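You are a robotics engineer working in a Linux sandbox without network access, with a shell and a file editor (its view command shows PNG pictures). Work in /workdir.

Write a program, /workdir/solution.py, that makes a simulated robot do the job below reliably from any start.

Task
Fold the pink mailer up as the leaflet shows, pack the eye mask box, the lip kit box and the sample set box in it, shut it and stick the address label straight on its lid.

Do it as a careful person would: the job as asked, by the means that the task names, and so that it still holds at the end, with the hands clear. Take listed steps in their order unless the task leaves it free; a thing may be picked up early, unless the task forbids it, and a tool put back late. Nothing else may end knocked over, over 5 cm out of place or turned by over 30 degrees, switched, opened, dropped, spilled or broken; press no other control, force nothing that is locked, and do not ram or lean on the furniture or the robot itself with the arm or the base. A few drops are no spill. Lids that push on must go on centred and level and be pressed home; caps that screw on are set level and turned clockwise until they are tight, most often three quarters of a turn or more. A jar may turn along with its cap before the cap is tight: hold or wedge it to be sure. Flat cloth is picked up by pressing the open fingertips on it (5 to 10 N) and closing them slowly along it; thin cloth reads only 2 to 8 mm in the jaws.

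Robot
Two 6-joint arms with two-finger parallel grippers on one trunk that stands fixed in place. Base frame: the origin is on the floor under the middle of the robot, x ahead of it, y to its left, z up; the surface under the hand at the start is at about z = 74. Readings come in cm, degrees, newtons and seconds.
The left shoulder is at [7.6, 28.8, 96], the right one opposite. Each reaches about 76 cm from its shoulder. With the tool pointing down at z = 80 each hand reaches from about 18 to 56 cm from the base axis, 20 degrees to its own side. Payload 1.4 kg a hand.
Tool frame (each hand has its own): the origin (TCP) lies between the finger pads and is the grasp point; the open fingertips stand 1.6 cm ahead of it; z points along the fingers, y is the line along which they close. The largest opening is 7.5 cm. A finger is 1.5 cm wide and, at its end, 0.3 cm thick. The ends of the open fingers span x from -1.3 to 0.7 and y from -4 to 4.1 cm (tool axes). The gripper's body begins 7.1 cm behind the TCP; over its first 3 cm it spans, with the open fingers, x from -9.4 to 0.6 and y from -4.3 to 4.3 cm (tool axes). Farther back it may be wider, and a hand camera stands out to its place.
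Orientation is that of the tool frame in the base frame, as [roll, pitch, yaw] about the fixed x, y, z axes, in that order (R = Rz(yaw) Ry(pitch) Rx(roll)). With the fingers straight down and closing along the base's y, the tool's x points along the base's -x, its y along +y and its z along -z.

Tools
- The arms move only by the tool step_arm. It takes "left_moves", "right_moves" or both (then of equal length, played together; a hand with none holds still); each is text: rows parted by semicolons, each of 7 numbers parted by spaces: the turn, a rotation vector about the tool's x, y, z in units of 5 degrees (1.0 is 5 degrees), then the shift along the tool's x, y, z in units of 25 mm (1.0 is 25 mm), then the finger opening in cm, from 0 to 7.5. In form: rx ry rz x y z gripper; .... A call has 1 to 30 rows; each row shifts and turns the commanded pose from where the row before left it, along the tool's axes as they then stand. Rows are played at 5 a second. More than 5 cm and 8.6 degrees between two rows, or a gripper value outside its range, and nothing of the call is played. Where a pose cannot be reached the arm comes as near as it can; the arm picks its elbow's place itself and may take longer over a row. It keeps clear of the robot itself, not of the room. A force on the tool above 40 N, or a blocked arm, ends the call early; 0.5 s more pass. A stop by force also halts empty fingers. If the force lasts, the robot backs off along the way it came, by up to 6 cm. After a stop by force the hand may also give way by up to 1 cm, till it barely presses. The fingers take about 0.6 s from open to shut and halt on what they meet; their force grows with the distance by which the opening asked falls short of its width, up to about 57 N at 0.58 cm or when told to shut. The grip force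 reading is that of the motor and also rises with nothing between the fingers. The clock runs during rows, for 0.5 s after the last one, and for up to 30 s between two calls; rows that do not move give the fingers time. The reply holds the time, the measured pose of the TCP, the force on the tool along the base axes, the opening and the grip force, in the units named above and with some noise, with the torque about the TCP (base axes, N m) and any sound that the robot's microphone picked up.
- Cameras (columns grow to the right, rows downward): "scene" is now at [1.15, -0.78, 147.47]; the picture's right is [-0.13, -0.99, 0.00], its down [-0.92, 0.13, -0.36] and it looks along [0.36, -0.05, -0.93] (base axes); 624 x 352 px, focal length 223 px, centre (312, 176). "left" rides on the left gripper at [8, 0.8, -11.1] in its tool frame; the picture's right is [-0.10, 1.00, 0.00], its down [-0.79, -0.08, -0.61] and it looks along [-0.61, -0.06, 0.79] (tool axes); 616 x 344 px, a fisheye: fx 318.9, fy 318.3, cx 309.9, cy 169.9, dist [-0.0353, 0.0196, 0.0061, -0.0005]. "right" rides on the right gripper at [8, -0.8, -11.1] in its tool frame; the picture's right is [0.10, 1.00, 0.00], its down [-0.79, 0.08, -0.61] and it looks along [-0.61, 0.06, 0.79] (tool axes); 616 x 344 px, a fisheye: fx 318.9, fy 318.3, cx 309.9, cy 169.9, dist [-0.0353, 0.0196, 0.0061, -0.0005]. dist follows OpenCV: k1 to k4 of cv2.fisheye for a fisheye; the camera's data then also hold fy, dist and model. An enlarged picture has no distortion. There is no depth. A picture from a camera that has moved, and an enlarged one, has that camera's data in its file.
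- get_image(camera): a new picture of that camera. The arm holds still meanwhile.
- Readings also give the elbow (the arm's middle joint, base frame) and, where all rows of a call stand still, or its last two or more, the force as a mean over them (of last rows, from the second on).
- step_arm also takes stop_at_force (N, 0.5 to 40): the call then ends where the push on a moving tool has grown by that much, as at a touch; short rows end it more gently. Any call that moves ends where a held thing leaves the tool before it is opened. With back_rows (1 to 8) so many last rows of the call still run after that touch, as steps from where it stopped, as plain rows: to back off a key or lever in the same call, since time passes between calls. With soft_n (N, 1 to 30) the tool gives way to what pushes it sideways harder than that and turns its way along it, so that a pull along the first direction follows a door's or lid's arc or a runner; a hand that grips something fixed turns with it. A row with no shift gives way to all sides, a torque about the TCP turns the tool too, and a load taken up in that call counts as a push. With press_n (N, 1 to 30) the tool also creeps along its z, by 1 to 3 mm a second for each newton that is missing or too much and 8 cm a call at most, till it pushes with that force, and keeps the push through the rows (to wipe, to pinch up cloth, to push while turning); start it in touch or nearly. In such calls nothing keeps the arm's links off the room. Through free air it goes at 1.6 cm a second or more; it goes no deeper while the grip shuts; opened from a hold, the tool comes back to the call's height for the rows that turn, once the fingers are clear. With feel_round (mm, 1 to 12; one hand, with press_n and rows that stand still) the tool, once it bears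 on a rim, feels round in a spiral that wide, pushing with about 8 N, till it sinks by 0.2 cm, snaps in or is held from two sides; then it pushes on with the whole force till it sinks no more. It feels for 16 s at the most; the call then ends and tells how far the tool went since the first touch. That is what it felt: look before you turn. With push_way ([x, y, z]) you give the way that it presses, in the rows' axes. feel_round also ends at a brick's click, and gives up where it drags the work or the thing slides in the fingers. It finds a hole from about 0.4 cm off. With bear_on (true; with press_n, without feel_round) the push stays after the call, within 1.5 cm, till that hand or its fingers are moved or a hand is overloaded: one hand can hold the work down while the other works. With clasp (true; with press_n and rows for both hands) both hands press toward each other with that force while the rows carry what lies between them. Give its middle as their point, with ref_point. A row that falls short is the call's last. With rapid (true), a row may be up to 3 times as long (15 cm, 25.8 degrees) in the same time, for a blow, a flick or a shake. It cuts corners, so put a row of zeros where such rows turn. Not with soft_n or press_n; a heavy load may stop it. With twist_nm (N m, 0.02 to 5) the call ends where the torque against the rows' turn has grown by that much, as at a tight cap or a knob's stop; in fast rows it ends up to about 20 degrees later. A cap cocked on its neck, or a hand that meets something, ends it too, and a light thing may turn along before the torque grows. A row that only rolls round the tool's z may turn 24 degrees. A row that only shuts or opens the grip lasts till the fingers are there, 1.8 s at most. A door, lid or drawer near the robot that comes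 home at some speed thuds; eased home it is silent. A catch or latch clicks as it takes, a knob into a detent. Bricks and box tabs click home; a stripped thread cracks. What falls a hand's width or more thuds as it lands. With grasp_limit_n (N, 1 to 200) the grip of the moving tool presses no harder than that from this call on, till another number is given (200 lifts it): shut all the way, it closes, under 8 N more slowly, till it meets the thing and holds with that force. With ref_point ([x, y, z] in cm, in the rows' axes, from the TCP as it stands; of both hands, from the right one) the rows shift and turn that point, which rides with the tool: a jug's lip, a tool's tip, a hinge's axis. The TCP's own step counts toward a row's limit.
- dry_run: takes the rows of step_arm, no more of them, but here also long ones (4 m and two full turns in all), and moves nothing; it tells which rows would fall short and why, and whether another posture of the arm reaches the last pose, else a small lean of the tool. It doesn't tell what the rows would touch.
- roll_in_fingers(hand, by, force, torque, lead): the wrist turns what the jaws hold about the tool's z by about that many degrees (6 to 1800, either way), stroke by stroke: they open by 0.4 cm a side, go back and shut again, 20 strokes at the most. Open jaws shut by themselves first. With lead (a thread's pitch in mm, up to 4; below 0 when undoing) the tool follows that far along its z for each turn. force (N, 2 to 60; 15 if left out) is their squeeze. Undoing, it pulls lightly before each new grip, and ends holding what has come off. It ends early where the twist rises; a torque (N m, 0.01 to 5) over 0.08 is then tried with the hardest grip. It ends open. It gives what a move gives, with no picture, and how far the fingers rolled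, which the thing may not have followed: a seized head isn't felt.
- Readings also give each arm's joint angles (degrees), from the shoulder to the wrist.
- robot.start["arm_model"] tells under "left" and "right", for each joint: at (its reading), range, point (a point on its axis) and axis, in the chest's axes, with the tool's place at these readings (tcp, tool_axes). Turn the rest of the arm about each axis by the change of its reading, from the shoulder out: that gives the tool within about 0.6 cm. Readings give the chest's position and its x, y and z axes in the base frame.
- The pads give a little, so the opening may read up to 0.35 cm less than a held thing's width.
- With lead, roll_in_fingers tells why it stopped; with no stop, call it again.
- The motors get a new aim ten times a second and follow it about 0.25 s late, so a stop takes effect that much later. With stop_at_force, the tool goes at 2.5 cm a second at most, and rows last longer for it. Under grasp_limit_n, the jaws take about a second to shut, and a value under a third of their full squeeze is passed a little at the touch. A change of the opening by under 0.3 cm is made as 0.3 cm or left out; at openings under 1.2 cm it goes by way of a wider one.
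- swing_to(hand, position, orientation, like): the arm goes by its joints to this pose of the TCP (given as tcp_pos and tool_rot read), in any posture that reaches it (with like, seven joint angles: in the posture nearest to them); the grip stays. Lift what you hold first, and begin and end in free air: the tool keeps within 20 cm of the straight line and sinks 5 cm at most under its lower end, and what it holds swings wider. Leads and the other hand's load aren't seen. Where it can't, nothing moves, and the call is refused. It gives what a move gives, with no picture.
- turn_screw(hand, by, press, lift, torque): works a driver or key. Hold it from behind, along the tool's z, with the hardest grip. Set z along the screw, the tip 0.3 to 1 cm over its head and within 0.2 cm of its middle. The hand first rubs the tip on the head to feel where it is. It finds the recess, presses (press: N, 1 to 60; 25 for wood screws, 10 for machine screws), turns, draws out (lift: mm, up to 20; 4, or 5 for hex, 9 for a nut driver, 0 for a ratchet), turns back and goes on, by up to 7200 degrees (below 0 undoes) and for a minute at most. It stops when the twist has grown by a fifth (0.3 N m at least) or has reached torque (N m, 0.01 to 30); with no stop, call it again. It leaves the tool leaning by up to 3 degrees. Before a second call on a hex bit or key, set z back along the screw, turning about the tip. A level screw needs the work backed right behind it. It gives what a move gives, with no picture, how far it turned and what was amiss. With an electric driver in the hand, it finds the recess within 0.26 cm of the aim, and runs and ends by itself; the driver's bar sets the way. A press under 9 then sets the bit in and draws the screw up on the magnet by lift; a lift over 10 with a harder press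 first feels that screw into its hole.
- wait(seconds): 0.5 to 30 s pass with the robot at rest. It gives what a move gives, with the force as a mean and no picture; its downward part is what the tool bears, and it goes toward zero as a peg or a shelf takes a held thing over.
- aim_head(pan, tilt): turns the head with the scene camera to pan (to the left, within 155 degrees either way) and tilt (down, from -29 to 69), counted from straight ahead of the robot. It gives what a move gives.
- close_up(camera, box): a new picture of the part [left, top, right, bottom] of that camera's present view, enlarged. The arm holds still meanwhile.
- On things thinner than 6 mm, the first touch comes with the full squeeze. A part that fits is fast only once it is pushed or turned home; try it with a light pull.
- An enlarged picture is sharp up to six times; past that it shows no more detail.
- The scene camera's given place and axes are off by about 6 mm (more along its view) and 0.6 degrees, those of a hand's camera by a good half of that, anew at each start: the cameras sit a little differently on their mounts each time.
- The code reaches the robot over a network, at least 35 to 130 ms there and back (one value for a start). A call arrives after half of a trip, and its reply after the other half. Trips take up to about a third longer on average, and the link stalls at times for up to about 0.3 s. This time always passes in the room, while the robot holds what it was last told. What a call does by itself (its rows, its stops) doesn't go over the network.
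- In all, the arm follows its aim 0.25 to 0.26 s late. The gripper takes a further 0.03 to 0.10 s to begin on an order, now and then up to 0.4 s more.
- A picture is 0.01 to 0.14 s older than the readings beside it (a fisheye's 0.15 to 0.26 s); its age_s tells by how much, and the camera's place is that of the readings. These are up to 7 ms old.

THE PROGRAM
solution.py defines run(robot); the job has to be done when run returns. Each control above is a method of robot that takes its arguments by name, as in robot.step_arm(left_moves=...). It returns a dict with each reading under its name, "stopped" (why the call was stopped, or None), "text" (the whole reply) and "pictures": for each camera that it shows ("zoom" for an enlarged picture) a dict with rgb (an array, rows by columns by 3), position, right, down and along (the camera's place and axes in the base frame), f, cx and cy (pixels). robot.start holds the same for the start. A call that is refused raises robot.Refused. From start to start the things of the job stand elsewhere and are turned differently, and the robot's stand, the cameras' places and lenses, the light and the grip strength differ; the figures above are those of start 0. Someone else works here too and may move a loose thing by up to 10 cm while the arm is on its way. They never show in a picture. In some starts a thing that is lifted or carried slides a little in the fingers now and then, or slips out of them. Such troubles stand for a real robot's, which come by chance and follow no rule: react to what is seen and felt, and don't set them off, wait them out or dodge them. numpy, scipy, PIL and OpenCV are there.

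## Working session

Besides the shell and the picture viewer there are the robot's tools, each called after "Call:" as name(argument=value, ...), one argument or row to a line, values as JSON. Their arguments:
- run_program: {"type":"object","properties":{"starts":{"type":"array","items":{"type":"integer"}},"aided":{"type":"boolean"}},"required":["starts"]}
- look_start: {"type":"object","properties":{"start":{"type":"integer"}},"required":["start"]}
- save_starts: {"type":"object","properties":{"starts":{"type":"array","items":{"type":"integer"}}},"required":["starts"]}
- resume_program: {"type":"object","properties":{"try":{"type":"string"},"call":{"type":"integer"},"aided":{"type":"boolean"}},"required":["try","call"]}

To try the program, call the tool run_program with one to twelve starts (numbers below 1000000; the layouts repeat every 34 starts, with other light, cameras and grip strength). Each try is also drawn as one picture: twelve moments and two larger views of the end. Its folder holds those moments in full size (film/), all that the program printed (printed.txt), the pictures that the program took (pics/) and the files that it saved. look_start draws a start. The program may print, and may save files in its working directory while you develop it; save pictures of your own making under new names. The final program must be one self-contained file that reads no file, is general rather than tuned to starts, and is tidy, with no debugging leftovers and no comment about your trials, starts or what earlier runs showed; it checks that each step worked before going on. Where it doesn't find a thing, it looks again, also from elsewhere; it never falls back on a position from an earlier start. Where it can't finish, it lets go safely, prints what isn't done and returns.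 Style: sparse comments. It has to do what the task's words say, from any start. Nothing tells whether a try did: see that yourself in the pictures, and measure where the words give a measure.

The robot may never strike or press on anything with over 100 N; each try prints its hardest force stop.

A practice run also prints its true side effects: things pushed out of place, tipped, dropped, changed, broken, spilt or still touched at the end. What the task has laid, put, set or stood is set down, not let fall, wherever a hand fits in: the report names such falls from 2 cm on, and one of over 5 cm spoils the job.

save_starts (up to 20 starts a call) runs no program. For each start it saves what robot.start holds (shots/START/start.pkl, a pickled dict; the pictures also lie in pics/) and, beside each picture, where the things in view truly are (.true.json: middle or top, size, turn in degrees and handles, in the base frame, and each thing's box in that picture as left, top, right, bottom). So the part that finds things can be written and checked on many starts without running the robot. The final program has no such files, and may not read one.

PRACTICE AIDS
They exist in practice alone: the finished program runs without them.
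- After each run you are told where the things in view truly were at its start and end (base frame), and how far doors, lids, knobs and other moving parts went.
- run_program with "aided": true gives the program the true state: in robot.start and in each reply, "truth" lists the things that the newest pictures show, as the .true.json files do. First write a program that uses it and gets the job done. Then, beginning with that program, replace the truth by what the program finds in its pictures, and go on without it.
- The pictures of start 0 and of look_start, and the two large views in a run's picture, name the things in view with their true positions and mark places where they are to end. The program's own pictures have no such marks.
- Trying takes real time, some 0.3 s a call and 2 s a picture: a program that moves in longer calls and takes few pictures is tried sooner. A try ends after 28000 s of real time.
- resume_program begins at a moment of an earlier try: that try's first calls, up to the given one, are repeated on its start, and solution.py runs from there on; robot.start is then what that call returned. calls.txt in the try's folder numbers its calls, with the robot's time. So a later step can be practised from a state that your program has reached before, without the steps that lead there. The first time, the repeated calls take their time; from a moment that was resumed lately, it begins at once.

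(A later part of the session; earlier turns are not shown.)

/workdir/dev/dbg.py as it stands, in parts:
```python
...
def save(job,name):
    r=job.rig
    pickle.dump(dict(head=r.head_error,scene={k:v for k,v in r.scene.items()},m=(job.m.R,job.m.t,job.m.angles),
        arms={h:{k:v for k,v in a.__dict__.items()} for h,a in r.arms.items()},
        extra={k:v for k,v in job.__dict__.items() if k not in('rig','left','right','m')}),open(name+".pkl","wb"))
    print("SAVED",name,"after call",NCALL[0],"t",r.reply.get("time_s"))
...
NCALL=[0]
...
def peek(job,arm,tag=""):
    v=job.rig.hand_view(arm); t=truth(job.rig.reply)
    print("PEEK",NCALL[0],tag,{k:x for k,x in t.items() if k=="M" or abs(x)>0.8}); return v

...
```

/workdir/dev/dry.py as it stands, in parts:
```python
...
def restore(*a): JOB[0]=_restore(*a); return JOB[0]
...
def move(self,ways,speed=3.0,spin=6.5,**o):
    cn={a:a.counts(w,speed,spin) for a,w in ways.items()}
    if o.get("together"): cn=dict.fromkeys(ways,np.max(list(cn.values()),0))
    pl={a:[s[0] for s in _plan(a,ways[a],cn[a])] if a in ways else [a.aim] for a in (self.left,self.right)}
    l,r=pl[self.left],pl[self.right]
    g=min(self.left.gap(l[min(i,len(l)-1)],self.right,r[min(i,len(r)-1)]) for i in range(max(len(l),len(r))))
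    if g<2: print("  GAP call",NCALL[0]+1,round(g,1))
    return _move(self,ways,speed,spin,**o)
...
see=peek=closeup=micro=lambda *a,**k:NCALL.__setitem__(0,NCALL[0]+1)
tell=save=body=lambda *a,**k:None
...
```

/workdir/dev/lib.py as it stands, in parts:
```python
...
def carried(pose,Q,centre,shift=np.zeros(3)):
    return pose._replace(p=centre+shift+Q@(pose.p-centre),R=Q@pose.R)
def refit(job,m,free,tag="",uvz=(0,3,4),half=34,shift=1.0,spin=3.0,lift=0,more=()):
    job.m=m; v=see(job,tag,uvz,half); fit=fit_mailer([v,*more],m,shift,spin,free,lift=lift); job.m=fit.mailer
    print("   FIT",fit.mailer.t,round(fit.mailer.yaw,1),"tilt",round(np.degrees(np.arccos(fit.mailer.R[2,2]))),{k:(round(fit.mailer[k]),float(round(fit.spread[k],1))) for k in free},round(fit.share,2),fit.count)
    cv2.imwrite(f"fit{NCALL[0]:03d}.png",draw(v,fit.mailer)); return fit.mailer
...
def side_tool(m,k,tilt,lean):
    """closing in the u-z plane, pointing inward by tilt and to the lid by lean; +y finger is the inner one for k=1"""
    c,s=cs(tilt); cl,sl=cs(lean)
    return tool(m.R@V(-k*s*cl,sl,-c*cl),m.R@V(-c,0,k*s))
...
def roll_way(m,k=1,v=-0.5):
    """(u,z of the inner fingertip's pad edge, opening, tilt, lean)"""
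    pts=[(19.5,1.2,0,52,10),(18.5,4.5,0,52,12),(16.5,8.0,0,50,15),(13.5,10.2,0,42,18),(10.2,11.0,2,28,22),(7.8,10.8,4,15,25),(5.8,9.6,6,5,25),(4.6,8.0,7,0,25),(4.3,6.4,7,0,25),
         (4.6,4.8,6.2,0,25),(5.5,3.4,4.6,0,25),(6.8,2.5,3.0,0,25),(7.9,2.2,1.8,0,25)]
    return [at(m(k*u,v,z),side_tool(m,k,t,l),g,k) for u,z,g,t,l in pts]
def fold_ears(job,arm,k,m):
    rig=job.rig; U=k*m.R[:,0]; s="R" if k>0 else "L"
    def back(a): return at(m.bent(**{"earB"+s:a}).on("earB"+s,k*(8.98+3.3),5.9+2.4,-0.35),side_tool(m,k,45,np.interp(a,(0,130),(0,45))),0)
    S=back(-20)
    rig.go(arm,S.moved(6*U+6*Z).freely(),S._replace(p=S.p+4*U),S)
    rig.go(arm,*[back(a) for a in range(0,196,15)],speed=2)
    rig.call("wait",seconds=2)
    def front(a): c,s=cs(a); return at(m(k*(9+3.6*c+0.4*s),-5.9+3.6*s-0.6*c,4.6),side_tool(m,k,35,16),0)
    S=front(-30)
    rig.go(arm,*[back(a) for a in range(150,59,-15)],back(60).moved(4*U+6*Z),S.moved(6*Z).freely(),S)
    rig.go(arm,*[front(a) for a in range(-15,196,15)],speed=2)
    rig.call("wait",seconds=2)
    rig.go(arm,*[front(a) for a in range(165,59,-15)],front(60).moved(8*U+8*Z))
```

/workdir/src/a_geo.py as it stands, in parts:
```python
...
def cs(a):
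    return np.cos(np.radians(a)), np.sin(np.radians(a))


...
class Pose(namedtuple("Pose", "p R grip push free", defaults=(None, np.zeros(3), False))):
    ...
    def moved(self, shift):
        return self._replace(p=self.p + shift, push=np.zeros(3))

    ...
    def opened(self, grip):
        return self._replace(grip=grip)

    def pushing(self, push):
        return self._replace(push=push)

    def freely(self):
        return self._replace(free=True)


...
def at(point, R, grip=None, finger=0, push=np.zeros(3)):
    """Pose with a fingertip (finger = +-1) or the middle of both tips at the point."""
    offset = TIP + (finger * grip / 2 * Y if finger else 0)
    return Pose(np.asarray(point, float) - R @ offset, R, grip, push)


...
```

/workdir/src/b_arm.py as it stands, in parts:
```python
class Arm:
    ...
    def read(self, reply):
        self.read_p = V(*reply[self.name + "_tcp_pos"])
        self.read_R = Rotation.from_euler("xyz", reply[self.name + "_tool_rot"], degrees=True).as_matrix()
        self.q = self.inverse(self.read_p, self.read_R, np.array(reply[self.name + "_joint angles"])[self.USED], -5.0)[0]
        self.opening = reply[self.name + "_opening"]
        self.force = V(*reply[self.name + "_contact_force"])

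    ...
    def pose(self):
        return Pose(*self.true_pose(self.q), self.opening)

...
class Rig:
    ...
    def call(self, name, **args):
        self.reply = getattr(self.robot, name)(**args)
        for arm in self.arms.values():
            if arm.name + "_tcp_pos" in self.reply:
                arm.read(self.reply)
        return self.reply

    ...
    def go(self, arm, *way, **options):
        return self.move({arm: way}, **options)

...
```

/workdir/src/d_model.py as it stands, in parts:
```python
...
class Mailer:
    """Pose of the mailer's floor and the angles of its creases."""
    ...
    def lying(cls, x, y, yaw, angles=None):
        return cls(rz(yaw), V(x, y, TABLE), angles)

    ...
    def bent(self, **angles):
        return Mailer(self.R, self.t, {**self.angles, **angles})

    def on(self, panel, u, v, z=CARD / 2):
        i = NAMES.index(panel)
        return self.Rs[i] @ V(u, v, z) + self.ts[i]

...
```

```bash
cd /workdir && cat src/c_view.py src/d_model.py src/e_fit.py src/f_job.py
```

```text
class View:
    """A picture with its camera's corrected pose."""

    def __init__(self, pic, rig, arm=None):
        self.pic, self.rig, self.arm = pic, rig, arm
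        self.rgb = cv2.GaussianBlur(pic["rgb"].astype(np.float32), (0, 0), 0.8) + 6
        self.light = np.log(self.rgb[..., 1])
        self.red = np.log(self.rgb[..., 0]) - self.light
        self.blue = np.log(self.rgb[..., 2]) - self.light
        self.size = V(*self.rgb.shape[1::-1])
        self.given = V(*pic["position"]), np.array([pic["right"], pic["down"], pic["along"]], float)
        if arm:
            self.q, self.opening = arm.q, arm.opening
            self.mount = (self.given[0] - arm.read_p) @ arm.read_R, self.given[1] @ arm.read_R
        self.place()

    def pose(self, error):
        if not self.arm:
            eye, axes = self.given
            return eye + error[:3] @ axes, turn(error[3:]).T @ axes
        p, R = self.arm.true_pose(self.q, error)
        return p + R @ (self.mount[0] + error[12:15]), self.mount[1] @ turn(error[15:]).T @ R.T

    def place(self, error=None, slip=np.zeros(6)):
        """Set the camera's pose from the calibration and a small slip of this one picture."""
        if error is None:
            error = self.arm.error if self.arm else self.rig.head_error
        eye, axes = self.pose(error)
        self.eye, self.axes = eye + slip[:3], axes @ turn(slip[3:]).T

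    def pose_jacobian(self, error):
        eye, axes = self.pose(error)
        moved = [self.pose(error + 0.1 * e) for e in np.eye(len(error))]
        return np.array([np.r_[p - eye, rotvec(a.T @ axes)] for p, a in moved]).T / 0.1

    def px(self, points):
        d, pic = (np.asarray(points, float) - self.eye) @ self.axes.T, self.pic
        if pic.get("model") == "fisheye":
            r = np.hypot(d[..., 0], d[..., 1]) + 1e-9
            t = np.arctan2(r, d[..., 2])
            scale = t * np.polyval(np.r_[pic["dist"][::-1], 1], t * t) / r
        else:
            scale = 1 / np.maximum(d[..., 2], 1e-3)
        return d[..., :2] * scale[..., None] * (pic["f"], pic.get("fy", pic["f"])) + (pic["cx"] - 0.5, pic["cy"] - 0.5)

    def rays(self, px):
        pic = self.pic
        d = (np.asarray(px, float) + 0.5 - (pic["cx"], pic["cy"])) / (pic["f"], pic.get("fy", pic["f"]))
        depth = np.ones(d.shape[:-1])
        if pic.get("model") == "fisheye":
            r = t = np.linalg.norm(d, axis=-1) + 1e-9
            for _ in range(6):
                t = r / np.polyval(np.r_[pic["dist"][::-1], 1], t * t)
            depth = r / np.tan(t)
        return np.concatenate([d, depth[..., None]], -1) @ self.axes

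    def on_level(self, px, z):
        rays = self.rays(px)
        return self.eye + rays * ((z - self.eye[2]) / np.minimum(rays[..., 2:], -1e-6))

    def sees(self, points, border=3):
        px = self.px(points)
        ahead = (points - self.eye) @ self.axes[2] > 2
        return ahead & (px > border).all(-1) & (px < self.size - 1 - border).all(-1)

    def sample(self, image, px):
        px = px.astype(np.float32)
        return cv2.remap(image, px[..., 0], px[..., 1], cv2.INTER_LINEAR, borderMode=cv2.BORDER_REPLICATE)

    def gradient(self, points, normal):
        """How the picture's coordinate along each normal grows as the point moves."""
        return np.stack([((self.px(points + 0.01 * e) - self.px(points - 0.01 * e)) * normal).sum(-1) / 0.02
                         for e in np.eye(3)], -1)


# The blank in flat coordinates: u along the floor, v towards the lid, z up from the table.
CARD = 0.3
WALL = 6.3


def _panels():
    ear = [(8.98, 6.25), (14.1, 6.25), (14.42, 6.6), (14.42, 10.4), (12.0, 11.72), (8.98, 11.98)]
    wing = [(8.18, 12.4), (9.3, 12.7), (10.4, 13.35), (11.5, 14.35), (12.5, 15.7), (13.5, 17.3),
            (13.5, 21.25), (8.18, 23.0)]
    tuck = [(7.72, 23.64), (7.72, 27.3), (7.55, 28.1), (7.1, 28.75), (6.5, 29.17), (5.7, 29.32)]

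    def flip(outline, a, b=1):
        return [(a * u, b * v) for u, v in outline]

    def both(outline):
        return outline + flip(outline, -1)[::-1]

    # name: parent, point on the crease, its axis, outline
    out = {"floor": (None, (0, 0), (1, 0), both([(9.33, -5.9), (9.33, 5.9)])),
           "front": ("floor", (0, -5.9), (-1, 0),
                     both([(9.0, -5.9), (9.0, -12.12), (1.05, -12.12), (0.85, -11.5), (0.35, -11.1)])),
           "back": ("floor", (0, 5.9), (1, 0), both([(9.0, 5.9), (9.0, 12.19)])),
           "lid": ("back", (0, 12.19), (1, 0), both([(8.18, 12.19), (8.18, 23.64)])),
           "tuck": ("lid", (0, 23.64), (1, 0), both(tuck))}
    for side, k in (("R", 1), ("L", -1)):
        for name, parent, u, outline in (
                ("outer", "floor", 9.33, [(9.33, -6.0), (15.63, -6.0), (15.63, 6.0), (9.33, 6.0)]),
                ("top", "outer" + side, 15.63, [(15.63, -5.6), (16.31, -5.6), (16.31, 5.6), (15.63, 5.6)]),
                ("inner", "top" + side, 16.31, [(16.31, -5.6), (22.42, -5.3), (22.42, 5.3), (16.31, 5.6)]),
                ("earF", "front", 8.98, flip(ear, 1, -1)), ("earB", "back", 8.98, ear), ("wing", "lid", 8.18, wing)):
            out[name + side] = (parent, (u * k, 0), (0, -k), flip(outline, k))
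    return out


PANELS = _panels()
NAMES = list(PANELS)


def _carries():
    """carries[i, j]: the crease of panel i moves panel j."""
    out = np.eye(len(NAMES), dtype=bool)
    for j, name in enumerate(NAMES[1:], 1):
        out[:, j] |= out[:, NAMES.index(PANELS[name][0])]
    return out


def _layout():
    ids = np.full((1000, 1000), -1, np.int8)
    for i, name in enumerate(NAMES):
        mask = np.zeros(ids.shape, np.uint8)
        cv2.fillPoly(mask, [np.round((np.array(PANELS[name][3]) + (25, 15)) * 320).astype(np.int32)], 1, shift=4)
        ids[mask > 0] = i
    return ids


CARRIES = _carries()
LAYOUT = _layout()


def panel_at(uv):
    cell = np.clip(np.round((uv + (25, 15)) * 20), 0, 999).astype(int)
    return LAYOUT[cell[..., 1], cell[..., 0]]


def _edge_samples(step=0.6):
    """Rows of: panel, u, v, outward direction, the panel across the crease or -1."""
    rows = []
    for i, name in enumerate(NAMES):
        outline = np.array(PANELS[name][3])
        for a, b in zip(outline, np.roll(outline, -1, 0)):
            count = max(1, int(np.linalg.norm(b - a) / step))
            normal = unit([(b - a)[1], (a - b)[0]])
            for t in (np.arange(count) + 0.5) / count:
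                p = a + (b - a) * t
                out = normal if panel_at(p - 0.15 * normal) == i else -normal
                other = int(panel_at(p + 0.12 * out))
                joined = other >= 0 and (PANELS[NAMES[other]][0] == name or PANELS[name][0] == NAMES[other])
                rows.append((i, *p, *out, other if joined else -1))
    return np.array(rows)


EDGES = _edge_samples()


class Mailer:
    """Pose of the mailer's floor and the angles of its creases."""

    def __init__(self, R, t, angles=None):
        self.R, self.t = R, np.array(t, float)
        self.angles = {**dict.fromkeys(NAMES[1:], 0.0), **(angles or {})}
        frames = {"floor": (self.R, self.t)}
        self.pivots, self.axes = np.zeros((2, len(NAMES), 3))
        for i, name in enumerate(NAMES[1:], 1):
            parent, point, axis, _ = PANELS[name]
            pivot, Q = V(*point, CARD / 2), turn(V(*axis, 0) * self.angles[name])
            R, t = frames[parent]
            frames[name] = R @ Q, t + R @ (pivot - Q @ pivot)
            self.pivots[i], self.axes[i] = R @ pivot + t, R @ V(*axis, 0)
        self.Rs, self.ts = (np.array(part) for part in zip(*frames.values()))

    @classmethod
    def lying(cls, x, y, yaw, angles=None):
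        return cls(rz(yaw), V(x, y, TABLE), angles)

    def __call__(self, u, v, z=0.0):
        return self.t + self.R @ V(u, v, z)

    def __getitem__(self, crease):
        return self.angles[crease]

    def local(self, points):
        return (np.asarray(points) - self.t) @ self.R

    @property
    def yaw(self):
        return bearing(self.R[:, 0])

    def bent(self, **angles):
        return Mailer(self.R, self.t, {**self.angles, **angles})

    def on(self, panel, u, v, z=CARD / 2):
        i = NAMES.index(panel)
        return self.Rs[i] @ V(u, v, z) + self.ts[i]

    def blocks(self, *panels):
        out = []
        for name in panels:
            outline = np.array(PANELS[name][3])
            low, high = outline.min(0), outline.max(0)
            out.append(Block(self.on(name, *(low + high) / 2), self.Rs[NAMES.index(name)], V(*(high - low) / 2, CARD / 2)))
        return out

    def first_hit(self, eye, points, skip=None):
        """Along the rays from the eye through the points: the nearest panel and its range (1 at the point)."""
        start = np.einsum("kji,kj->ki", self.Rs, eye - self.ts)
        way = (points - eye) @ self.Rs
        reach = (CARD / 2 - start[:, None, 2]) / np.where(np.abs(way[..., 2]) < 1e-6, 1e-6, way[..., 2])
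        hit = panel_at(start[:, None, :2] + reach[..., None] * way[..., :2]) == np.arange(len(NAMES))[:, None]
        if skip is not None:
            hit[skip, np.arange(len(points))] = False
        reach = np.where(hit & (reach > 0), reach, np.inf)
        best = reach.min(0)
        return np.where(np.isfinite(best), reach.argmin(0), -1), best


Matches = namedtuple("Matches", "panel points normal offset scale tried")


def edge_matches(view, m, reach):
    """The model's visible edges and how far from them (px) the picture shows them, within reach (cm)."""
    k = EDGES[:, 0].astype(int)
    Rs, ts = m.Rs[k], m.ts[k]
    facing = np.sign(((view.eye - ts) * Rs[:, :, 2]).sum(1))
    points = np.einsum("nij,nj->ni", Rs, np.c_[EDGES[:, 1:3], CARD / 2 * (1 + facing)]) + ts
    outward = np.einsum("nij,nj->ni", Rs[:, :, :2], EDGES[:, 3:5])
    sight = points - view.eye
    dist = np.linalg.norm(sight, axis=1)
    across = np.cross(sight, np.cross(outward, Rs[:, :, 2]))
    across *= (np.sign((across * outward).sum(1)) / (np.linalg.norm(across, axis=1) + 1e-9))[:, None]
    ok = view.sees(points) & (np.abs((Rs[:, :, 2] * sight).sum(1)) > 0.12 * dist)
    ok &= m.first_hit(view.eye, points - 0.15 * outward, k)[1] > 1 - 0.25 / dist
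    ok &= np.maximum(*[m.first_hit(view.eye, points + s * across, k)[0] for s in (0.35, 0.7)]) < 0
    if not ok.any():
        return None
    k, points, across, dist = k[ok], points[ok], across[ok], dist[ok]
    px = view.px(points)
    along = view.px(points + 0.1 * np.cross(outward, Rs[:, :, 2])[ok]) - px
    normal = along[:, ::-1] * (1, -1) / (np.linalg.norm(along, axis=1)[:, None] + 1e-9)
    normal *= np.sign((normal * (view.px(points + 0.1 * across) - px)).sum(1))[:, None]
    scale = view.pic["f"] / dist
    span = np.clip(reach * scale, 2.5, 45)[:, None]
    steps = np.arange(-int(span.max()) - 6, int(span.max()) + 7)
    line = px[:, None] + steps[None, :, None] * normal[:, None]
    red, light = view.sample(view.red, line), view.sample(view.light, line)
    inside = (line > 0).all(2) & (line < view.size - 1).all(2)
    s = steps[4:-4]
    slope = red[:, 3:-5] - red[:, 5:-3]
    good = (red[:, :-8] - red[:, 8:] > 0.14) & (np.abs(light[:, :-8] - light[:, 8:]) < 0.45)
    good &= (np.abs(s) <= span) & inside[:, :-8] & inside[:, 8:]
    score = np.where(good, slope * np.exp(-0.5 * (s / span) ** 2), 0)
    row, j = np.arange(len(k)), np.clip(score.argmax(1), 1, len(s) - 2)
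    a, b, c = slope[row, j - 1], slope[row, j], slope[row, j + 1]
    found = (score[row, j] > 0.03) & (b >= a) & (b >= c)
    offset = s[j] + np.clip(0.5 * (a - c) / np.minimum(a - 2 * b + c, -1e-6), -0.5, 0.5)
    return Matches(k[found], points[found], normal[found], offset[found], scale[found], len(k))


def fingertip(view, k):
    """Where a hand's camera shows the end of an open finger against the pink card, or None."""
    p, R = view.arm.true_pose(view.q)
    x, y = np.round(view.px(p + R @ V(0.6, k * 3.9, 1.62))).astype(int) - 28
    patch = cv2.resize(view.rgb[y:y + 56, x:x + 56, 0], None, fx=4, fy=4, interpolation=cv2.INTER_CUBIC)
    finger, ground = np.percentile(patch[-24:], 15), np.median(patch[:40])
    if np.percentile(view.red[y:y + 20, x + 8:x + 48], 5) < 0.15:
        return None
    count, labels, stats, _ = cv2.connectedComponentsWithStats((patch < (finger + ground) / 2).astype(np.uint8))
    if count < 2 or ground < 1.7 * finger:
        return None
    rows, columns = np.nonzero(labels == 1 + stats[1:, cv2.CC_STAT_AREA].argmax())
    top = rows.min()
    end = columns[rows < top + 12]
    around = patch[max(0, top - 40):max(1, top - 12), max(0, end.min() - 24):end.max() + 24]
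    if top < 30 or rows.max() < len(patch) - 1 or np.ptp(end) > 48 or around.min() < 0.8 * ground:
        return None
    return V(x, y) + (V(end.mean(), top) - 1.5) / 4


def calibrate_camera(arm, views):
    """Fit the hand camera's mount to the fingertips: the arm's errors and their information matrix."""
    info = np.diag(arm.SPREAD ** -2.0)
    seen = {k: [px for px in (fingertip(view, k) for view in views) if px is not None] for k in (-1, 1)}
    seen = {k: np.median(px, 0) for k, px in seen.items() if px}
    if not seen:
        return arm.error, info

    def misses(error):
        views[0].place(error)
        p, R = arm.true_pose(views[0].q, error)
        return np.concatenate([views[0].px(p + R @ V(0.6, k * 3.9, 1.62)) - px for k, px in seen.items()])

    miss = misses(arm.error)
    J = np.stack([misses(arm.error + 0.1 * e) - miss for e in np.eye(len(info))], 1) / 0.1
    info = info + J.T @ J
    return arm.error - np.linalg.solve(info, J.T @ miss), info


Fit = namedtuple("Fit", "mailer share count spread")


def fit_mailer(views, start, shift=1.5, spin=4.0, free=None, priors=None, lift=0.0,
               reaches=(2.5, 1.8, 1.2, 0.8, 0.5, 0.35)):
    """Fit the mailer's pose and its free creases {name: spread} to the views.

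    With priors {arm or None: (mean, information)}, the calibration of those cameras is fitted too.
    """
    free, priors = free or {}, priors or {}
    creases = [NAMES.index(name) for name in free]
    slips = [V(.1, .1, .1, .2, .2, .2) if view.arm else V(.03, .03, .03, .02, .02, .02) for view in views]
    spread = np.r_[shift, shift, 0.03 + lift, 0.1 + 4 * lift, 0.1 + 4 * lift, spin, list(free.values()), np.concatenate(slips)]
    own, first, blocks = 6 + len(free), len(spread), {}
    for key, (mean, _) in priors.items():
        blocks[key], first = slice(first, first + len(mean)), first + len(mean)
    info, x = np.zeros((first, first)), np.zeros(first)
    info[:len(spread), :len(spread)] = np.diag(spread ** -2.0)
    for key, block in blocks.items():
        info[block, block] = priors[key][1]
    camera = [view.pose_jacobian(priors[view.arm][0]) if view.arm in priors else None for view in views]

    def state():
        for i, view in enumerate(views):
            error = priors[view.arm][0] + x[blocks[view.arm]] if view.arm in priors else None
            view.place(error, x[own + 6 * i:own + 6 * i + 6])
        angles = {name: start[name] + change for name, change in zip(free, x[6:])}
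        return Mailer(turn(x[3:6]) @ start.R, start.t + x[:3], {**start.angles, **angles})

    for reach in reaches:
        m, rows, offsets, scales, tried = state(), [], [], [], 0
        for i, view in enumerate(views):
            e = edge_matches(view, m, reach)
            if not e or not len(e.panel):
                continue
            g = view.gradient(e.points, e.normal)
            J = np.zeros((len(g), len(x)))
            J[:, :6] = np.c_[g, np.radians(np.cross(e.points - m.t, g))]
            for j, c in enumerate(creases):
                J[:, 6 + j] = np.radians(np.cross(e.points - m.pivots[c], g) @ m.axes[c]) * CARRIES[c, e.panel]
            J[:, own + 6 * i:own + 6 * i + 6] = moved = -np.c_[g, np.radians(np.cross(e.points - view.eye, g))]
            if camera[i] is not None:
                J[:, blocks[view.arm]] = moved @ camera[i]
            rows.append(J)
            offsets.append(e.offset)
            scales.append(e.scale)
            tried += e.tried
        if not rows:
            return Fit(start, 0.0, 0, dict(free))
        J, offset, scale = np.vstack(rows), np.concatenate(offsets), np.concatenate(scales)
        step = np.zeros(len(x))
        for _ in range(6):
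            weight = 1 / (1 + ((offset - J @ step) / np.maximum(0.35 * reach * scale, 1.2)) ** 2) ** 2
            weight /= 1.5 ** 2 + (0.12 * scale) ** 2
            H = J.T @ (J * weight[:, None]) + info
            step = np.linalg.solve(H, J.T @ (weight * offset) - info @ x)
        x += step
    m = state()
    for key, block in blocks.items():
        if key:
            key.error = priors[key][0] + x[block]
        else:
            views[0].rig.head_error = priors[key][0] + x[block]
    close = int((np.abs(offset - J @ step) < np.maximum(1.5, 0.15 * scale)).sum())
    return Fit(m, close / tried, close, dict(zip(free, np.sqrt(np.diag(np.linalg.inv(H)))[6:])))


class Plan:
    """The view warped onto a level plane, as seen from straight above."""

    def __init__(self, view, z, x_range, y_range, step):
        xs, ys = np.arange(*x_range, step), np.arange(*y_range, step)
        self.origin, self.step = V(xs[0], ys[0]), step
        self.points = np.stack([*np.meshgrid(xs, ys), np.full((len(ys), len(xs)), z)], -1)
        self.seen = view.sees(self.points, 1)
        px = view.px(self.points)
        self.red, self.blue, self.light = (view.sample(image, px) for image in (view.red, view.blue, view.light))

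    def xy(self, cell):
        return self.origin + self.step * np.asarray(cell, float)


def table_colour(view):
    plan = Plan(view, TABLE, (25, 60), (-45, 30), 1.0)
    grey = plan.seen & (np.abs(plan.red) < 0.2) & (np.abs(plan.blue) < 0.25) & (plan.light > 4.2)
    return [np.median(image[grey]) for image in (plan.red, plan.blue, plan.light)]


def find_blank(view):
    """Coarse pose of the flat blank and the share of it that shows pink."""
    plan = Plan(view, TABLE + CARD, (-10, 100), (-65, 70), 0.5)
    red, blue, light = table_colour(view)
    pink = plan.seen & (plan.red - red > 0.2) & (plan.red - red < 0.9) & (plan.blue - blue > -0.08)
    bare = plan.seen & ~pink & (plan.light > light - 0.5)
    evidence = pink.astype(np.float32) - bare
    grid = np.stack(np.meshgrid(*[np.arange(-31, 31.1, 0.5)] * 2), -1)
    best = (-np.inf,)
    for yaw in range(-180, 180, 3):
        shape = (panel_at(grid @ rz(yaw)[:2, :2]) >= 0).astype(np.float32)
        _, score, _, cell = cv2.minMaxLoc(cv2.matchTemplate(evidence, shape, cv2.TM_CCORR))
        best = max(best, (score / shape.sum(), *(plan.xy(cell) + 31), yaw))
    return Mailer.lying(*best[1:]), best[0]


class Job:
    def __init__(self, robot):
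        self.rig = Rig(robot)
        self.left, self.right = self.rig.left, self.rig.right
        self.m = None

    def park_pose(self, arm):
        return at(V(27, 33 * arm.side, 97), ori(0), 7.5).freely()

    def park(self, *arms):
        self.rig.move({arm: [self.park_pose(arm)] for arm in arms})

    def survey(self):
        """Find the blank and calibrate both arms and all cameras against it."""
        rig = self.rig
        self.park(self.left, self.right)
        rig.call("aim_head", pan=0, tilt=62)
        whole = rig.scene_view()
        m, score = find_blank(whole)
        if score < 0.6:
            raise Failed("the flat mailer was not found")
        m = fit_mailer([whole], m).mailer
        views = [whole, rig.scene_view(m(0, 7), 42)]
        priors = {None: (np.zeros(6), np.diag(rig.HEAD_SPREAD ** -2.0))}
        for arm in (self.right, self.left):
            own = []
            for heading, tilt, roll, height in ((15, 10, 0, 15), (75, 12, 0, 10), (45, 30, 55, 9)):
                R = ori(-arm.side * heading, tilt, -arm.side * roll)
                sight = R @ unit(V(-7.4, 0, 12.7))
                spots = sorted((m(u, v) for u, v in ((0, 0), (0, 6), (0, 12), (0, 18), (10, 0), (-10, 0))),
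                               key=lambda p: np.linalg.norm(p[:2] - (45, 0)))
                poses = [at(p + sight * height / sight[2], R, 7.5) for p in spots]
                pose = next((p for p in poses if (p.p - 18 * R[:, 2])[0] > 21 and arm.reaches([p])), None)
                if pose:
                    rig.go(arm, pose, pose)
                    own.append(rig.hand_view(arm))
            self.park(arm)
            priors[arm] = calibrate_camera(arm, own)
            views += own
        fit = fit_mailer(views, m, priors=priors)
        if fit.share < 0.4:
            raise Failed("the cameras do not agree on the mailer's place")
        self.m = fit.mailer
```

```bash
cd /workdir && cat dev/dbg.py dev/dry.py dev/env.py dev/mk.sh dev/last.sh; sed -n '/^def run/,$p' runs/056_start4/solution.py
```

```text
import pickle, json, time
np.set_printoptions(suppress=True,linewidth=200,precision=2)
TRUE={"front wall":"front","back wall":"back","lid":"lid","tuck flap":"tuck"}
for s_,k_ in (("left","L"),("right","R")):
    for a_,b_ in (("outer wall","outer"),("wall top","top"),("inner wall","inner"),("front ear","earF"),("back ear","earB"),("lid wing","wing")): TRUE[s_+" "+a_]=b_+k_
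def things(r):
    t=r.get("truth") or []
    return t.get("things",[]) if isinstance(t,dict) else t
def truth(r):
    out={}
    for t in things(r):
        if "now" in t and t["name"][12:] in TRUE: out[TRUE[t["name"][12:]]]=t["now"]
        if t["name"]=="pink mailer": out["M"]=(t["centre"],t["yaw"],t["tilt"])
    if "M" in out:
        c,yaw=V(*out["M"][0]),out["M"][1]
        for t in things(r):
            n=TRUE.get(t["name"][12:],""); w={"B":"back","F":"front"}.get(n[3:4])
            if n[:3]=="ear" and w not in out and out.get(n,0)>80 and "centre" in t:
                p=(V(*t["centre"])-c)@rz(yaw); out[w+"~"]=round(bearing((abs(p[1])-5.9,p[2]))-40.6)
    return out
def draw(view,m,color=(0,255,0),im=None):
    if im is None: im=np.ascontiguousarray(view.pic["rgb"][:,:,::-1]).copy()
    for i,n in enumerate(NAMES):
        poly=np.array(PANELS[n][3]); pts=np.concatenate([np.linspace(a,b,8) for a,b in zip(poly,np.roll(poly,-1,0))])
        P=np.c_[pts,np.full(len(pts),0.15)]@m.Rs[i].T+m.ts[i]
        if ((P-view.eye)@view.axes[2]).min()<0.5: continue
        cv2.polylines(im,[np.round(view.px(P)*8).astype(np.int32)],True,color,1,cv2.LINE_AA,3)
    return im
def sheet(ims,cols,name,size=(624,352)):
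    ims=[cv2.resize(i,size,interpolation=cv2.INTER_AREA) for i in ims]; ims+=[ims[0]*0]*(-len(ims)%cols)
    cv2.imwrite(name,np.vstack([np.hstack(ims[i:i+cols]) for i in range(0,len(ims),cols)]))
class Fake:
    def __init__(s,start): s.start=start
def save(job,name):
    r=job.rig
    pickle.dump(dict(head=r.head_error,scene={k:v for k,v in r.scene.items()},m=(job.m.R,job.m.t,job.m.angles),
        arms={h:{k:v for k,v in a.__dict__.items()} for h,a in r.arms.items()},
        extra={k:v for k,v in job.__dict__.items() if k not in('rig','left','right','m')}),open(name+".pkl","wb"))
    print("SAVED",name,"after call",NCALL[0],"t",r.reply.get("time_s"))
def restore(robot,path):
    d=pickle.load(open(path,"rb")); job=Job.__new__(Job); r=job.rig=Rig.__new__(Rig)
    r.robot=robot; r.head_error=d["head"]; r.scene=d["scene"]; r.reply=robot.start; r.arms={}
    for h,s in d["arms"].items():
        a=r.arms[h]=Arm.__new__(Arm); a.push=np.zeros(3); a.__dict__.update(s); setattr(r,h,a); setattr(job,h,a)
    job.m=Mailer(*d["m"]); job.__dict__.update(d["extra"]); return job
NCALL=[0]
_call=Rig.call
STD=("time_s","left_","right_","left joints","right joints","chest","head pan")
def _logged(self,name,**a):
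    r=_call(self,name,**a); NCALL[0]+=1
    for l in r["text"].split("\n"):
        if l and not l.startswith(STD+("stops so far",)) and name!="get_image" and name!="close_up": print("   NOTE",NCALL[0],l[:300])
    return r
Rig.call=_logged
def tell(job,arm,tag="",finger=0):
    g=arm.goal; off=TIP+finger*g.grip/2*Y
    print(f"{tag} [{NCALL[0]}] {arm.name} tip",job.m.local(arm.tip(finger)),"goal",job.m.local(g.p+g.R@off),"F",arm.force@job.m.R,"dq",arm.q-arm.aim,"open",arm.opening)
def see(job,tag="",uvz=(0,5,3),half=32):
    v=job.rig.scene_view(job.m(*uvz),half); t=truth(job.rig.reply)
    print("SEE",NCALL[0],tag,{k:x for k,x in t.items() if k=="M" or abs(x)>0.8}); return v
def peek(job,arm,tag=""):
    v=job.rig.hand_view(arm); t=truth(job.rig.reply)
    print("PEEK",NCALL[0],tag,{k:x for k,x in t.items() if k=="M" or abs(x)>0.8}); return v

def closeup(job,arm,finger,tag=""):
    p,R,g=arm.pose[:3]; c=V(310,140)+V(finger*g/2*21.7,0)
    job.rig.call("close_up",camera=arm.name,box=[int(c[0]-80),int(c[1]-45),int(c[0]+80),int(c[1]+45)]); t=truth(job.rig.reply)
    print("CLOSE",NCALL[0],tag,{k:x for k,x in t.items() if k=="M" or abs(x)>0.8})
def micro(job,arm,finger,tag="",half=28):
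    p,R,g=arm.pose[:3]; c=V(310,150)+V(finger*g/2*21.7,0)
    job.rig.call("close_up",camera=arm.name,box=[int(c[0]-half),int(c[1]-half),int(c[0]+half),int(c[1]+half)]); t=truth(job.rig.reply)
    print("MICRO",NCALL[0],tag,{k:x for k,x in t.items() if k=="M" or abs(x)>0.3})
# offline dry run of solution.py's run() with a kinematic fake robot (no pictures)
import sys,pickle,re
src=open('/workdir/solution.py').read(); exec(src)
class Dry:
    def __init__(s): s.start=pickle.load(open('/workdir/shots/4/start.pkl','rb'))
def _call(self,name,**a):
    NCALL[0]+=1
    for arm in self.arms.values(): arm.q=arm.aim.copy(); arm.opening=arm.grip; arm.read_p,arm.read_R=arm.forward(arm.q)[:2]
    self.reply=dict(stopped=None,text="",time_s=0,right_gripper_force=0,left_gripper_force=0); return self.reply
Rig.call=_call
_plan=Arm.plan
def plan(self,way,counts):
    out=_plan(self,way,counts)
    q=np.array([o[0] for o in out]); mg=np.minimum(q-self.limits[:,0],self.limits[:,1]-q).min(0)
    rm=[self.room(qq) for qq in q]
    if min(rm)<1.0: print("  WARN call",NCALL[0]+1,self.name,"room",round(min(rm),1),"step",np.argmin(rm),"/",len(rm),"joint margin",mg.round())
    j=JOB[0]
    if j:
        for n,b in (("feeder",[Block(V(41.8,30.7,77.7),rz(-111),V(6,6,3.8))]),("leaflet",[Block(V(62.6,35.7,87.3),ry(36),V(.5,21,16.5))]),*[(n,j.m.blocks(n)) for n in ("lid","tuck","wingL","wingR","front")]):
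            c=[self.clearance(qq,b) for qq in q]
            if min(c)<0: i=np.argmin(c); cc,rr=self.hull(q[i]); print("  HIT call",NCALL[0]+1,self.name,n,round(min(c),1),"step",i,"/",len(c),"sphere",np.argmin(b[0].distance(cc)-rr))
    return out
Arm.plan=plan
JOB=[None]; _restore=restore
def restore(*a): JOB[0]=_restore(*a); return JOB[0]
_move=Rig.move
def move(self,ways,speed=3.0,spin=6.5,**o):
    cn={a:a.counts(w,speed,spin) for a,w in ways.items()}
    if o.get("together"): cn=dict.fromkeys(ways,np.max(list(cn.values()),0))
    pl={a:[s[0] for s in _plan(a,ways[a],cn[a])] if a in ways else [a.aim] for a in (self.left,self.right)}
    l,r=pl[self.left],pl[self.right]
    g=min(self.left.gap(l[min(i,len(l)-1)],self.right,r[min(i,len(r)-1)]) for i in range(max(len(l),len(r))))
    if g<2: print("  GAP call",NCALL[0]+1,round(g,1))
    return _move(self,ways,speed,spin,**o)
Rig.move=move
see=peek=closeup=micro=lambda *a,**k:NCALL.__setitem__(0,NCALL[0]+1)
tell=save=body=lambda *a,**k:None
def refit(job,m,*a,**k): NCALL[0]+=1; job.m=m; return m
run(Dry()); print("dry ok",NCALL[0])
import glob
for f in sorted(glob.glob('/workdir/src/[a-y]_*.py')): exec(open(f).read())
exec(open('/workdir/dev/dbg.py').read())
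def fresh(s=21): return Job(Fake(pickle.load(open(f'/workdir/shots/{s}/start.pkl','rb'))))
exec(open('/workdir/dev/lib.py').read())
#!/bin/bash
cd /workdir; cat src/[a-y]_*.py dev/dbg.py dev/lib.py "$@" > solution.py; python -c "import ast;ast.parse(open('/workdir/solution.py').read())"
#!/bin/bash
# usage: last.sh cols scale from [to]  -> montage of newest run's pictures from index
cd /workdir; r=${RUN:-$(ls -d runs/* | tail -1)}; f=$(ls $r/pics/*.png | grep -v /000_ | sed -n "${3:-1},${4:-\$}p"); python dev/mont.py m1.png $1 $2 $f; echo $r $(echo $f | wc -w)
def run(robot):
    job=restore(robot,"/workdir/runs/054_start4/dragged.pkl"); NCALL[0]=133; rig=job.rig; m=job.m
    L,Rt=job.left,job.right
    A=Rt.pose.opened(0); rig.go(Rt,A,A,A,A,A,grasp_limit_n=200)
    B=L.pose.opened(2); rig.go(L,B,B,B,B.back(8)); job.park(L)
    m=refit(job,m.bent(back=92,front=89,earBR=88,earFR=88),dict(front=2,back=2,lid=4))
    A=Rt.pose.opened(0); m1=Mailer.lying(39,-14,-88,m.angles); Q=m1.R@m.R.T
    A1=carried(A,Q,m.t,m1.t-m.t); job.m=m1
    rig.go(Rt,A.moved(1.5*Z),A1.moved(1.5*Z),A1.pushing(-5*Z),speed=1.5)
    m=refit(job,m1,dict(front=2,back=2,lid=4)); U=-m.R[:,0]
    def back(a): return at(m.bent(earBL=a).on("earBL",-8.98-3.3,5.9+2.4,-0.35),side_tool(m,-1,45,np.interp(a,(0,130),(0,45))),0)
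    S=back(-20)
    rig.go(L,S.moved(6*U+6*Z).freely(),S._replace(p=S.p+4*U),S)
    rig.go(L,*[back(a) for a in range(0,196,15)],speed=2); tell(job,L); see(job,uvz=(-4,0,3),half=20)
    rig.call("wait",seconds=2)
    rig.go(L,*[back(a) for a in range(150,59,-15)],back(60).moved(4*U+6*Z))
    def front(a): c,s=cs(a); return at(m(-9-3.6*c-0.4*s,-5.9+3.6*s-0.6*c,4.6),side_tool(m,-1,35,16),0)
    S=front(-30)
    rig.go(L,S.moved(8*Z).freely(),S)
    rig.go(L,*[front(a) for a in range(-15,181,15)],speed=2); tell(job,L,"front"); see(job,uvz=(-4,0,3),half=20)
    rig.call("wait",seconds=1)
    rig.go(L,*[front(a) for a in range(165,59,-15)],front(60).moved(8*U+8*Z))
    m=refit(job,m.bent(earBL=90,earFL=90),dict(front=2,back=2,lid=4,earBL=8,earFL=8),uvz=(-4,0,3),half=24); save(job,"leftears")
    A1=Rt.goal
    rig.go(Rt,A1.moved(4*Z),speed=1.5); see(job)
    way=roll_way(m,-1); S=way[0].moved(0.6*Z)
    rig.go(L,S.moved(4.3*U+8*Z).freely(),S.moved(4.3*U+1.5*Z),S); peek(job,L)
    rig.move({Rt:[A1],L:[way[1]]},speed=1.0,together=True); see(job); save(job,"under")
    for a,b in ((2,3),(3,5),(5,7),(7,9),(9,11),(11,13)):
        rig.go(L,*way[a:b],speed=1.5); tell(job,L,b,-1); peek(job,L)
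    save(job,"rolled")
    C=at(m(-8.95,-0.5,2.4),side_tool(m,-1,0,25),0); rig.go(L,C,C,C,C); tell(job,L,"shut"); peek(job,L); see(job,uvz=(-4,0,3),half=20)
    C=C.opened(3); rig.go(L,C,C,C,C); peek(job,L,"open")
```

View /workdir/start0/pics/000_scene.png

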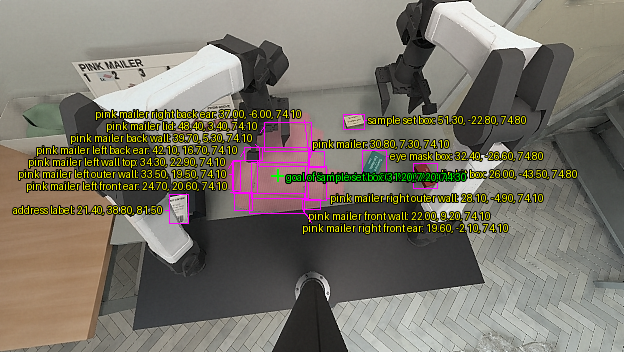

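```bash
cd /workdir && python - <<'E'
s=open('dev/lib.py').read()
i=s.index('def fold_ears')
s=s[:i]+'''def fold_ears(job,arm,k,m):
    rig=job.rig; U=k*m.R[:,0]; s="R" if k>0 else "L"
    def back(a): return at(m.bent(**{"earB"+s:a}).on("earB"+s,k*(8.98+3.3),5.9+2.4,-0.35),side_tool(m,k,45,np.interp(a,(0,130),(0,45))),0)
    S=back(-20)
    rig.go(arm,S.moved(6*U+6*Z).freely(),S._replace(p=S.p+4*U),S)
    rig.go(arm,*[back(a) for a in range(0,196,15)],speed=2); see(job,uvz=(4*k,0,3),half=20)
    rig.call("wait",seconds=1)
    rig.go(arm,*[back(a) for a in range(150,59,-15)],back(60).moved(4*U+6*Z))
    def front(a): c,s=cs(a); return at(m(k*(9+3.6*c+0.4*s),-5.9+3.6*s-0.6*c,4.6),side_tool(m,k,35,16),0)
    S=front(-30)
    rig.go(arm,S.moved(8*Z).freely(),S);  see(job,uvz=(4*k,0,3),half=20)
    rig.go(arm,*[front(a) for a in range(-15,181,15)],speed=2); tell(job,arm); see(job,uvz=(4*k,0,3),half=20)
    rig.call("wait",seconds=1)
    rig.go(arm,*[front(a) for a in range(165,59,-15)],front(60).moved(8*U+8*Z))
'''
open('dev/lib.py','w').write(s)
E
cat > dev/e.py <<'E'
def run(robot):
    job=restore(robot,"/workdir/runs/059_start4/held.pkl"); NCALL[0]=104; rig=job.rig; m=job.m
    L,Rt=job.left,job.right
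    A=Rt.pose.opened(0); m1=Mailer.lying(39,-14,-88,m.angles); Q=m1.R@m.R.T
    A1=carried(A,Q,m.t,m1.t-m.t); job.m=m1
    rig.go(Rt,A.moved(1.5*Z),A1.moved(1.5*Z),A1.pushing(-5*Z),speed=1.5)
    m=refit(job,m1,dict(front=2,back=2,lid=1)); U=-m.R[:,0]
    fold_ears(job,L,-1,m)
    m=refit(job,m.bent(earBL=90,earFL=90),dict(front=2,back=2,lid=1,earBL=8,earFL=8),uvz=(-4,0,3),half=24); save(job,"leftears")
    A1=Rt.goal
    rig.go(Rt,A1.moved(4*Z),speed=1.5)
    way=roll_way(m,-1); S=way[0].moved(0.6*Z)
    rig.go(L,S.moved(4.3*U+8*Z).freely(),S.moved(4.3*U+1.5*Z),S)
    rig.move({Rt:[A1],L:[way[1]]},speed=1.0,together=True)
    m=refit(job,m.bent(outerL=13,topL=11,innerL=10),dict(front=2,back=2,outerL=3,innerL=5)); save(job,"under")
    def P(u,z,g,t,l): return at(m(-u,-0.3,z),side_tool(m,-1,t,l),g,-1)
    way=[P(*p) for p in ((16.5,8.0,0,52,14),(13.5,10.2,1,52,16),(10.2,11.0,4,52,18),(7.8,10.4,6.5,54,20),(6.5,8.8,7,56,20),(6.5,7.2,6.6,58,20),(6.9,6.0,6,60,20))]
    for a,b in ((0,5),(5,7)):
        rig.go(L,*way[a:b],speed=1.5); tell(job,L,b,-1); peek(job,L)
    for F in (5,12):
        rig.go(L,way[-1].pushing(-F*Z)); tell(job,L,"press",-1); peek(job,L)
    save(job,"pressed")
    for p,F in (((6.9,5.1,4.0,45,22),8),((7.2,4.3,2.8,30,24),6),((7.75,3.6,1.9,15,25),4),((8.2,3.2,1.1,0,25),2),((8.5,3.2,0.6,0,25),2)):
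        rig.go(L,P(*p).pushing(-F*Z),speed=1.0,spin=4); tell(job,L,p,-1); peek(job,L)
    save(job,"shut")
    C=L.pose; rig.go(L,C.opened(0.6),*[C.opened(3)]*4); peek(job,L,"open")
E
dev/mk.sh dev/e.py && python dev/dry.py
```

```text
  HIT call 108 left wingL -1.1 step 13 / 14 sphere 20
dry ok 142
```

Call:
resume_program(
  try="059_start4",
  call=104,
  aided=true,
)

```text
start 4: the program ran to its end; ended at 412 s after 39 calls; force stops 0; side effects: parcel right front ear is still touched; parcel right back ear is still touched; parcel left inner is still touched; picture: runs/060_start4/film.png
truly, at the start (base frame, cm): pink mailer middle [36.6, -5.0, 74.1], turned -91.0 degrees; eye mask box middle [46.0, -43.1, 74.8], turned -52.0 degrees; pink mailer inside top [37.0, -5.0, 74.3], turned -91.0 degrees; lip kit box middle [29.1, -38.5, 74.8], turned -45.0 degrees; sample set box middle [51.3, -26.4, 74.8], turned 76.0 degrees; address label middle [39.3, 32.5, 81.5], turned -111.0 degrees; pink mailer right inner wall middle [36.3, -24.4, 74.1], turned to 0.0 degrees (shut 90.0, open 0.0); label feeder middle [42.6, 31.2, 77.7], turned -111.0 degrees; pink mailer right wall top middle [36.4, -21.0, 74.1], turned to 0.0 degrees (shut 90.0, open 0.0); pink mailer right front ear middle [27.5, -16.5, 74.1], turned to -0.0 degrees (shut 90.0, open 0.0); pink mailer right outer wall middle [36.4, -17.5, 74.1], turned to -0.0 degrees (shut 90.0, open 0.0); pink mailer right back ear middle [45.4, -16.8, 74.1], turned to 0.0 degrees (shut 90.0, open 0.0); pink mailer front wall middle [27.6, -4.9, 74.1], turned to 0.0 degrees (shut 90.0, open 0.0); pink mailer left inner wall middle [37.0, 14.4, 74.1], turned to 0.0 degrees (shut 90.0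, open 0.0); mailer leaflet middle [63.4, 36.2, 87.3], turned -90.0 degrees; pink mailer left wall top middle [36.9, 11.0, 74.1], turned to 0.0 degrees (shut 90.0, open 0.0)
truly, at the end (base frame, cm): pink mailer middle [39.2, -14.6, 74.1], turned -86.0 degrees; eye mask box middle [46.0, -43.1, 74.8], turned -52.0 degrees; pink mailer inside top [39.6, -14.6, 74.3], turned -86.0 degrees; lip kit box middle [29.1, -38.5, 74.8], turned -45.0 degrees; sample set box middle [51.3, -26.4, 74.8], turned 76.0 degrees; address label middle [39.3, 32.5, 81.5], turned -111.0 degrees; pink mailer left inner wall middle [38.7, -7.5, 77.8], turned to 52.7 degrees (shut 90.0, open 0.0); pink mailer left wall top middle [38.6, -5.5, 80.4], turned to 95.6 degrees (shut 90.0, open 0.0); pink mailer left outer wall middle [38.6, -5.2, 77.3], turned to 88.7 degrees (shut 90.0, open 0.0); pink mailer left front ear middle [35.2, -5.9, 77.3], turned to 89.4 degrees (shut 90.0, open 0.0); pink mailer right back ear middle [43.1, -23.3, 77.2], turned to 92.3 degrees (shut 90.0, open 0.0); pink mailer right front ear middle [36.3, -23.7, 77.3], turned to 92.7 degrees (shut 90.0, open 0.0); pink mailer right outer wall middle [40.0, -27.1, 74.2], turned to 0.6 degrees (shut 90.0, open 0.0); pink mailer left back ear middle [41.9, -5.4, 77.2], turned to 89.4 degrees (shut 90.0, open 0.0); pink mailer right wall top middle [40.2, -30.6, 74.2], turned to 0.8 degrees (shut 90.0, open 0.0); pink mailer front wall middle [33.1, -15.0, 77.3], turned to 87.1 degrees (shut 90.0, open 0.0)
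truly, parts that move: pink mailer right inner wall turns from 90 (shut) to 0 (open) degrees: 0 at the start, 0 to 0.7 on the way, 0.7 at the end; pink mailer right wall top turns from 90 (shut) to 0 (open) degrees: 0 at the start, 0 to 0.9 on the way, 0.8 at the end; pink mailer right front ear turns from 90 (shut) to 0 (open) degrees: -0 at the start, -0 to 93.8 on the way, 92.7 at the end; pink mailer right outer wall turns from 90 (shut) to 0 (open) degrees: -0 at the start, -0 to 0.8 on the way, 0.6 at the end; pink mailer right back ear turns from 90 (shut) to 0 (open) degrees: 0 at the start, 0 to 93.2 on the way, 92.3 at the end; pink mailer front wall turns from 90 (shut) to 0 (open) degrees: 0 at the start, 0 to 88.7 on the way, 87.1 at the end; pink mailer left inner wall turns from 90 (shut) to 0 (open) degrees: 0 at the start, -0.6 to 64.2 on the way, 52.7 at the end; pink mailer left wall top turns from 90 (shut) to 0 (open) degrees: 0 at the start, -0.5 to 98.6 on the way, 95.6 at the end
earBL': 89.5, 'innerL': 12.9, 'wingL': -1.4, 'front~': 87, 'back~': 88}
press [129] left tip [-7.27 -0.24  5.27] goal [-6.9  -0.31  5.99] F [ 3.87  2.47 10.1 ] dq [-0.12  0.58  0.36  0.05  0.92 -0.02] open 6.07
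PEEK 130  {'M': ([39.1, -14.7, 74.1], -86.0, 0), 'outerL': 86.9, 'topL': 90.4, 'earFL': 89.2, 'earBR': 92.3, 'earFR': 92.7, 'earBL': 89.3, 'innerL': 31.1, 'front': 87.1, 'back~': 88}
SAVED pressed after call 130 t None
(6.9, 5.1, 4.0, 45, 22) [131] left tip [-7.03 -0.23  4.83] goal [-6.91 -0.31  5.09] F [1.36 0.82 5.  ] dq [-0.06  0.44  0.38 -1.12  0.19  0.27] open 3.89
PEEK 132  {'M': ([39.1, -14.7, 74.1], -86.0, 0), 'outerL': 88.5, 'topL': 98.5, 'innerL': 36.9, 'earFL': 89.4, 'earBR': 92.2, 'earFR': 92.6, 'earBL': 89.4, 'wingL': -1.5, 'front~': 87, 'back~': 89}
   NOTE 133 stopped in row 4 (left hand): the held thing left the tool; the commanded pose is now the measured one
(7.2, 4.3, 2.8, 30, 24) [134] left tip [-7.48 -0.14  4.22] goal [-7.21 -0.31  4.28] F [2.   1.48 4.2 ] dq [-0.16 -0.06 -0.15  0.57  0.47 -0.7 ] open 2.81
PEEK 135  {'M': ([39.1, -14.5, 74.2], -86.0, 0), 'outerL': 88.9, 'topL': 98.2, 'innerL': 52.7, 'earFL': 89.4, 'earFR': 92.6, 'earBR': 92.1, 'earBL': 89.5, 'wingL': -1.5, 'front~': 88, 'back~': 90}
(7.75, 3.6, 1.9, 15, 25) [136] left tip [-7.83 -0.46  3.58] goal [-7.76 -0.31  3.58] F [-3.47 -1.09  7.  ] dq [ 0.06 -0.19  0.29  0.07 -0.02 -0.13] open 1.98
PEEK 137  {'M': ([39.1, -14.5, 74.2], -86.0, 0), 'outerL': 89.1, 'topL': 98.4, 'innerL': 62.6, 'earFL': 89.4, 'earFR': 92.6, 'earBR': 92.1, 'earBL': 89.5, 'wingL': -1.5, 'front~': 88, 'back~': 90}
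(8.2, 3.2, 1.1, 0, 25) [138] left tip [-7.59 -0.36  3.47] goal [-8.21 -0.31  3.19] F [-6.71 -1.69  3.11] dq [-0.35 -0.48  0.16 -0.11 -1.35  0.85] open 1.91
PEEK 139  {'M': ([39.1, -14.6, 74.2], -86.0, 0), 'innerL': 63.4, 'topL': 97.8, 'outerL': 89.1, 'earFL': 89.4, 'earFR': 92.9, 'earBR': 92.5, 'earBL': 89.5, 'front': 87.1, 'back~': 89}
(8.5, 3.2, 0.6, 0, 25) [140] left tip [-7.6  -0.33  3.5 ] goal [-8.51 -0.31  3.19] F [-3.86 -0.96  3.7 ] dq [-0.35 -0.39 -0.09  0.05 -1.35  0.86] open 1.88
PEEK 141  {'M': ([39.2, -14.6, 74.2], -86.0, 0), 'innerL': 64.2, 'topL': 97.2, 'outerL': 89.1, 'earFL': 89.4, 'earFR': 93.0, 'earBR': 92.5, 'earBL': 89.5, 'front': 87.1, 'back~': 90}
SAVED shut after call 141 t None
PEEK 143 open {'M': ([39.2, -14.6, 74.1], -86.0, 0), 'innerL': 52.7, 'topL': 95.6, 'outerL': 88.7, 'earFL': 89.4, 'earBR': 92.3, 'earFR': 92.7, 'earBL': 89.4, 'front': 87.1, 'back~': 89}
```

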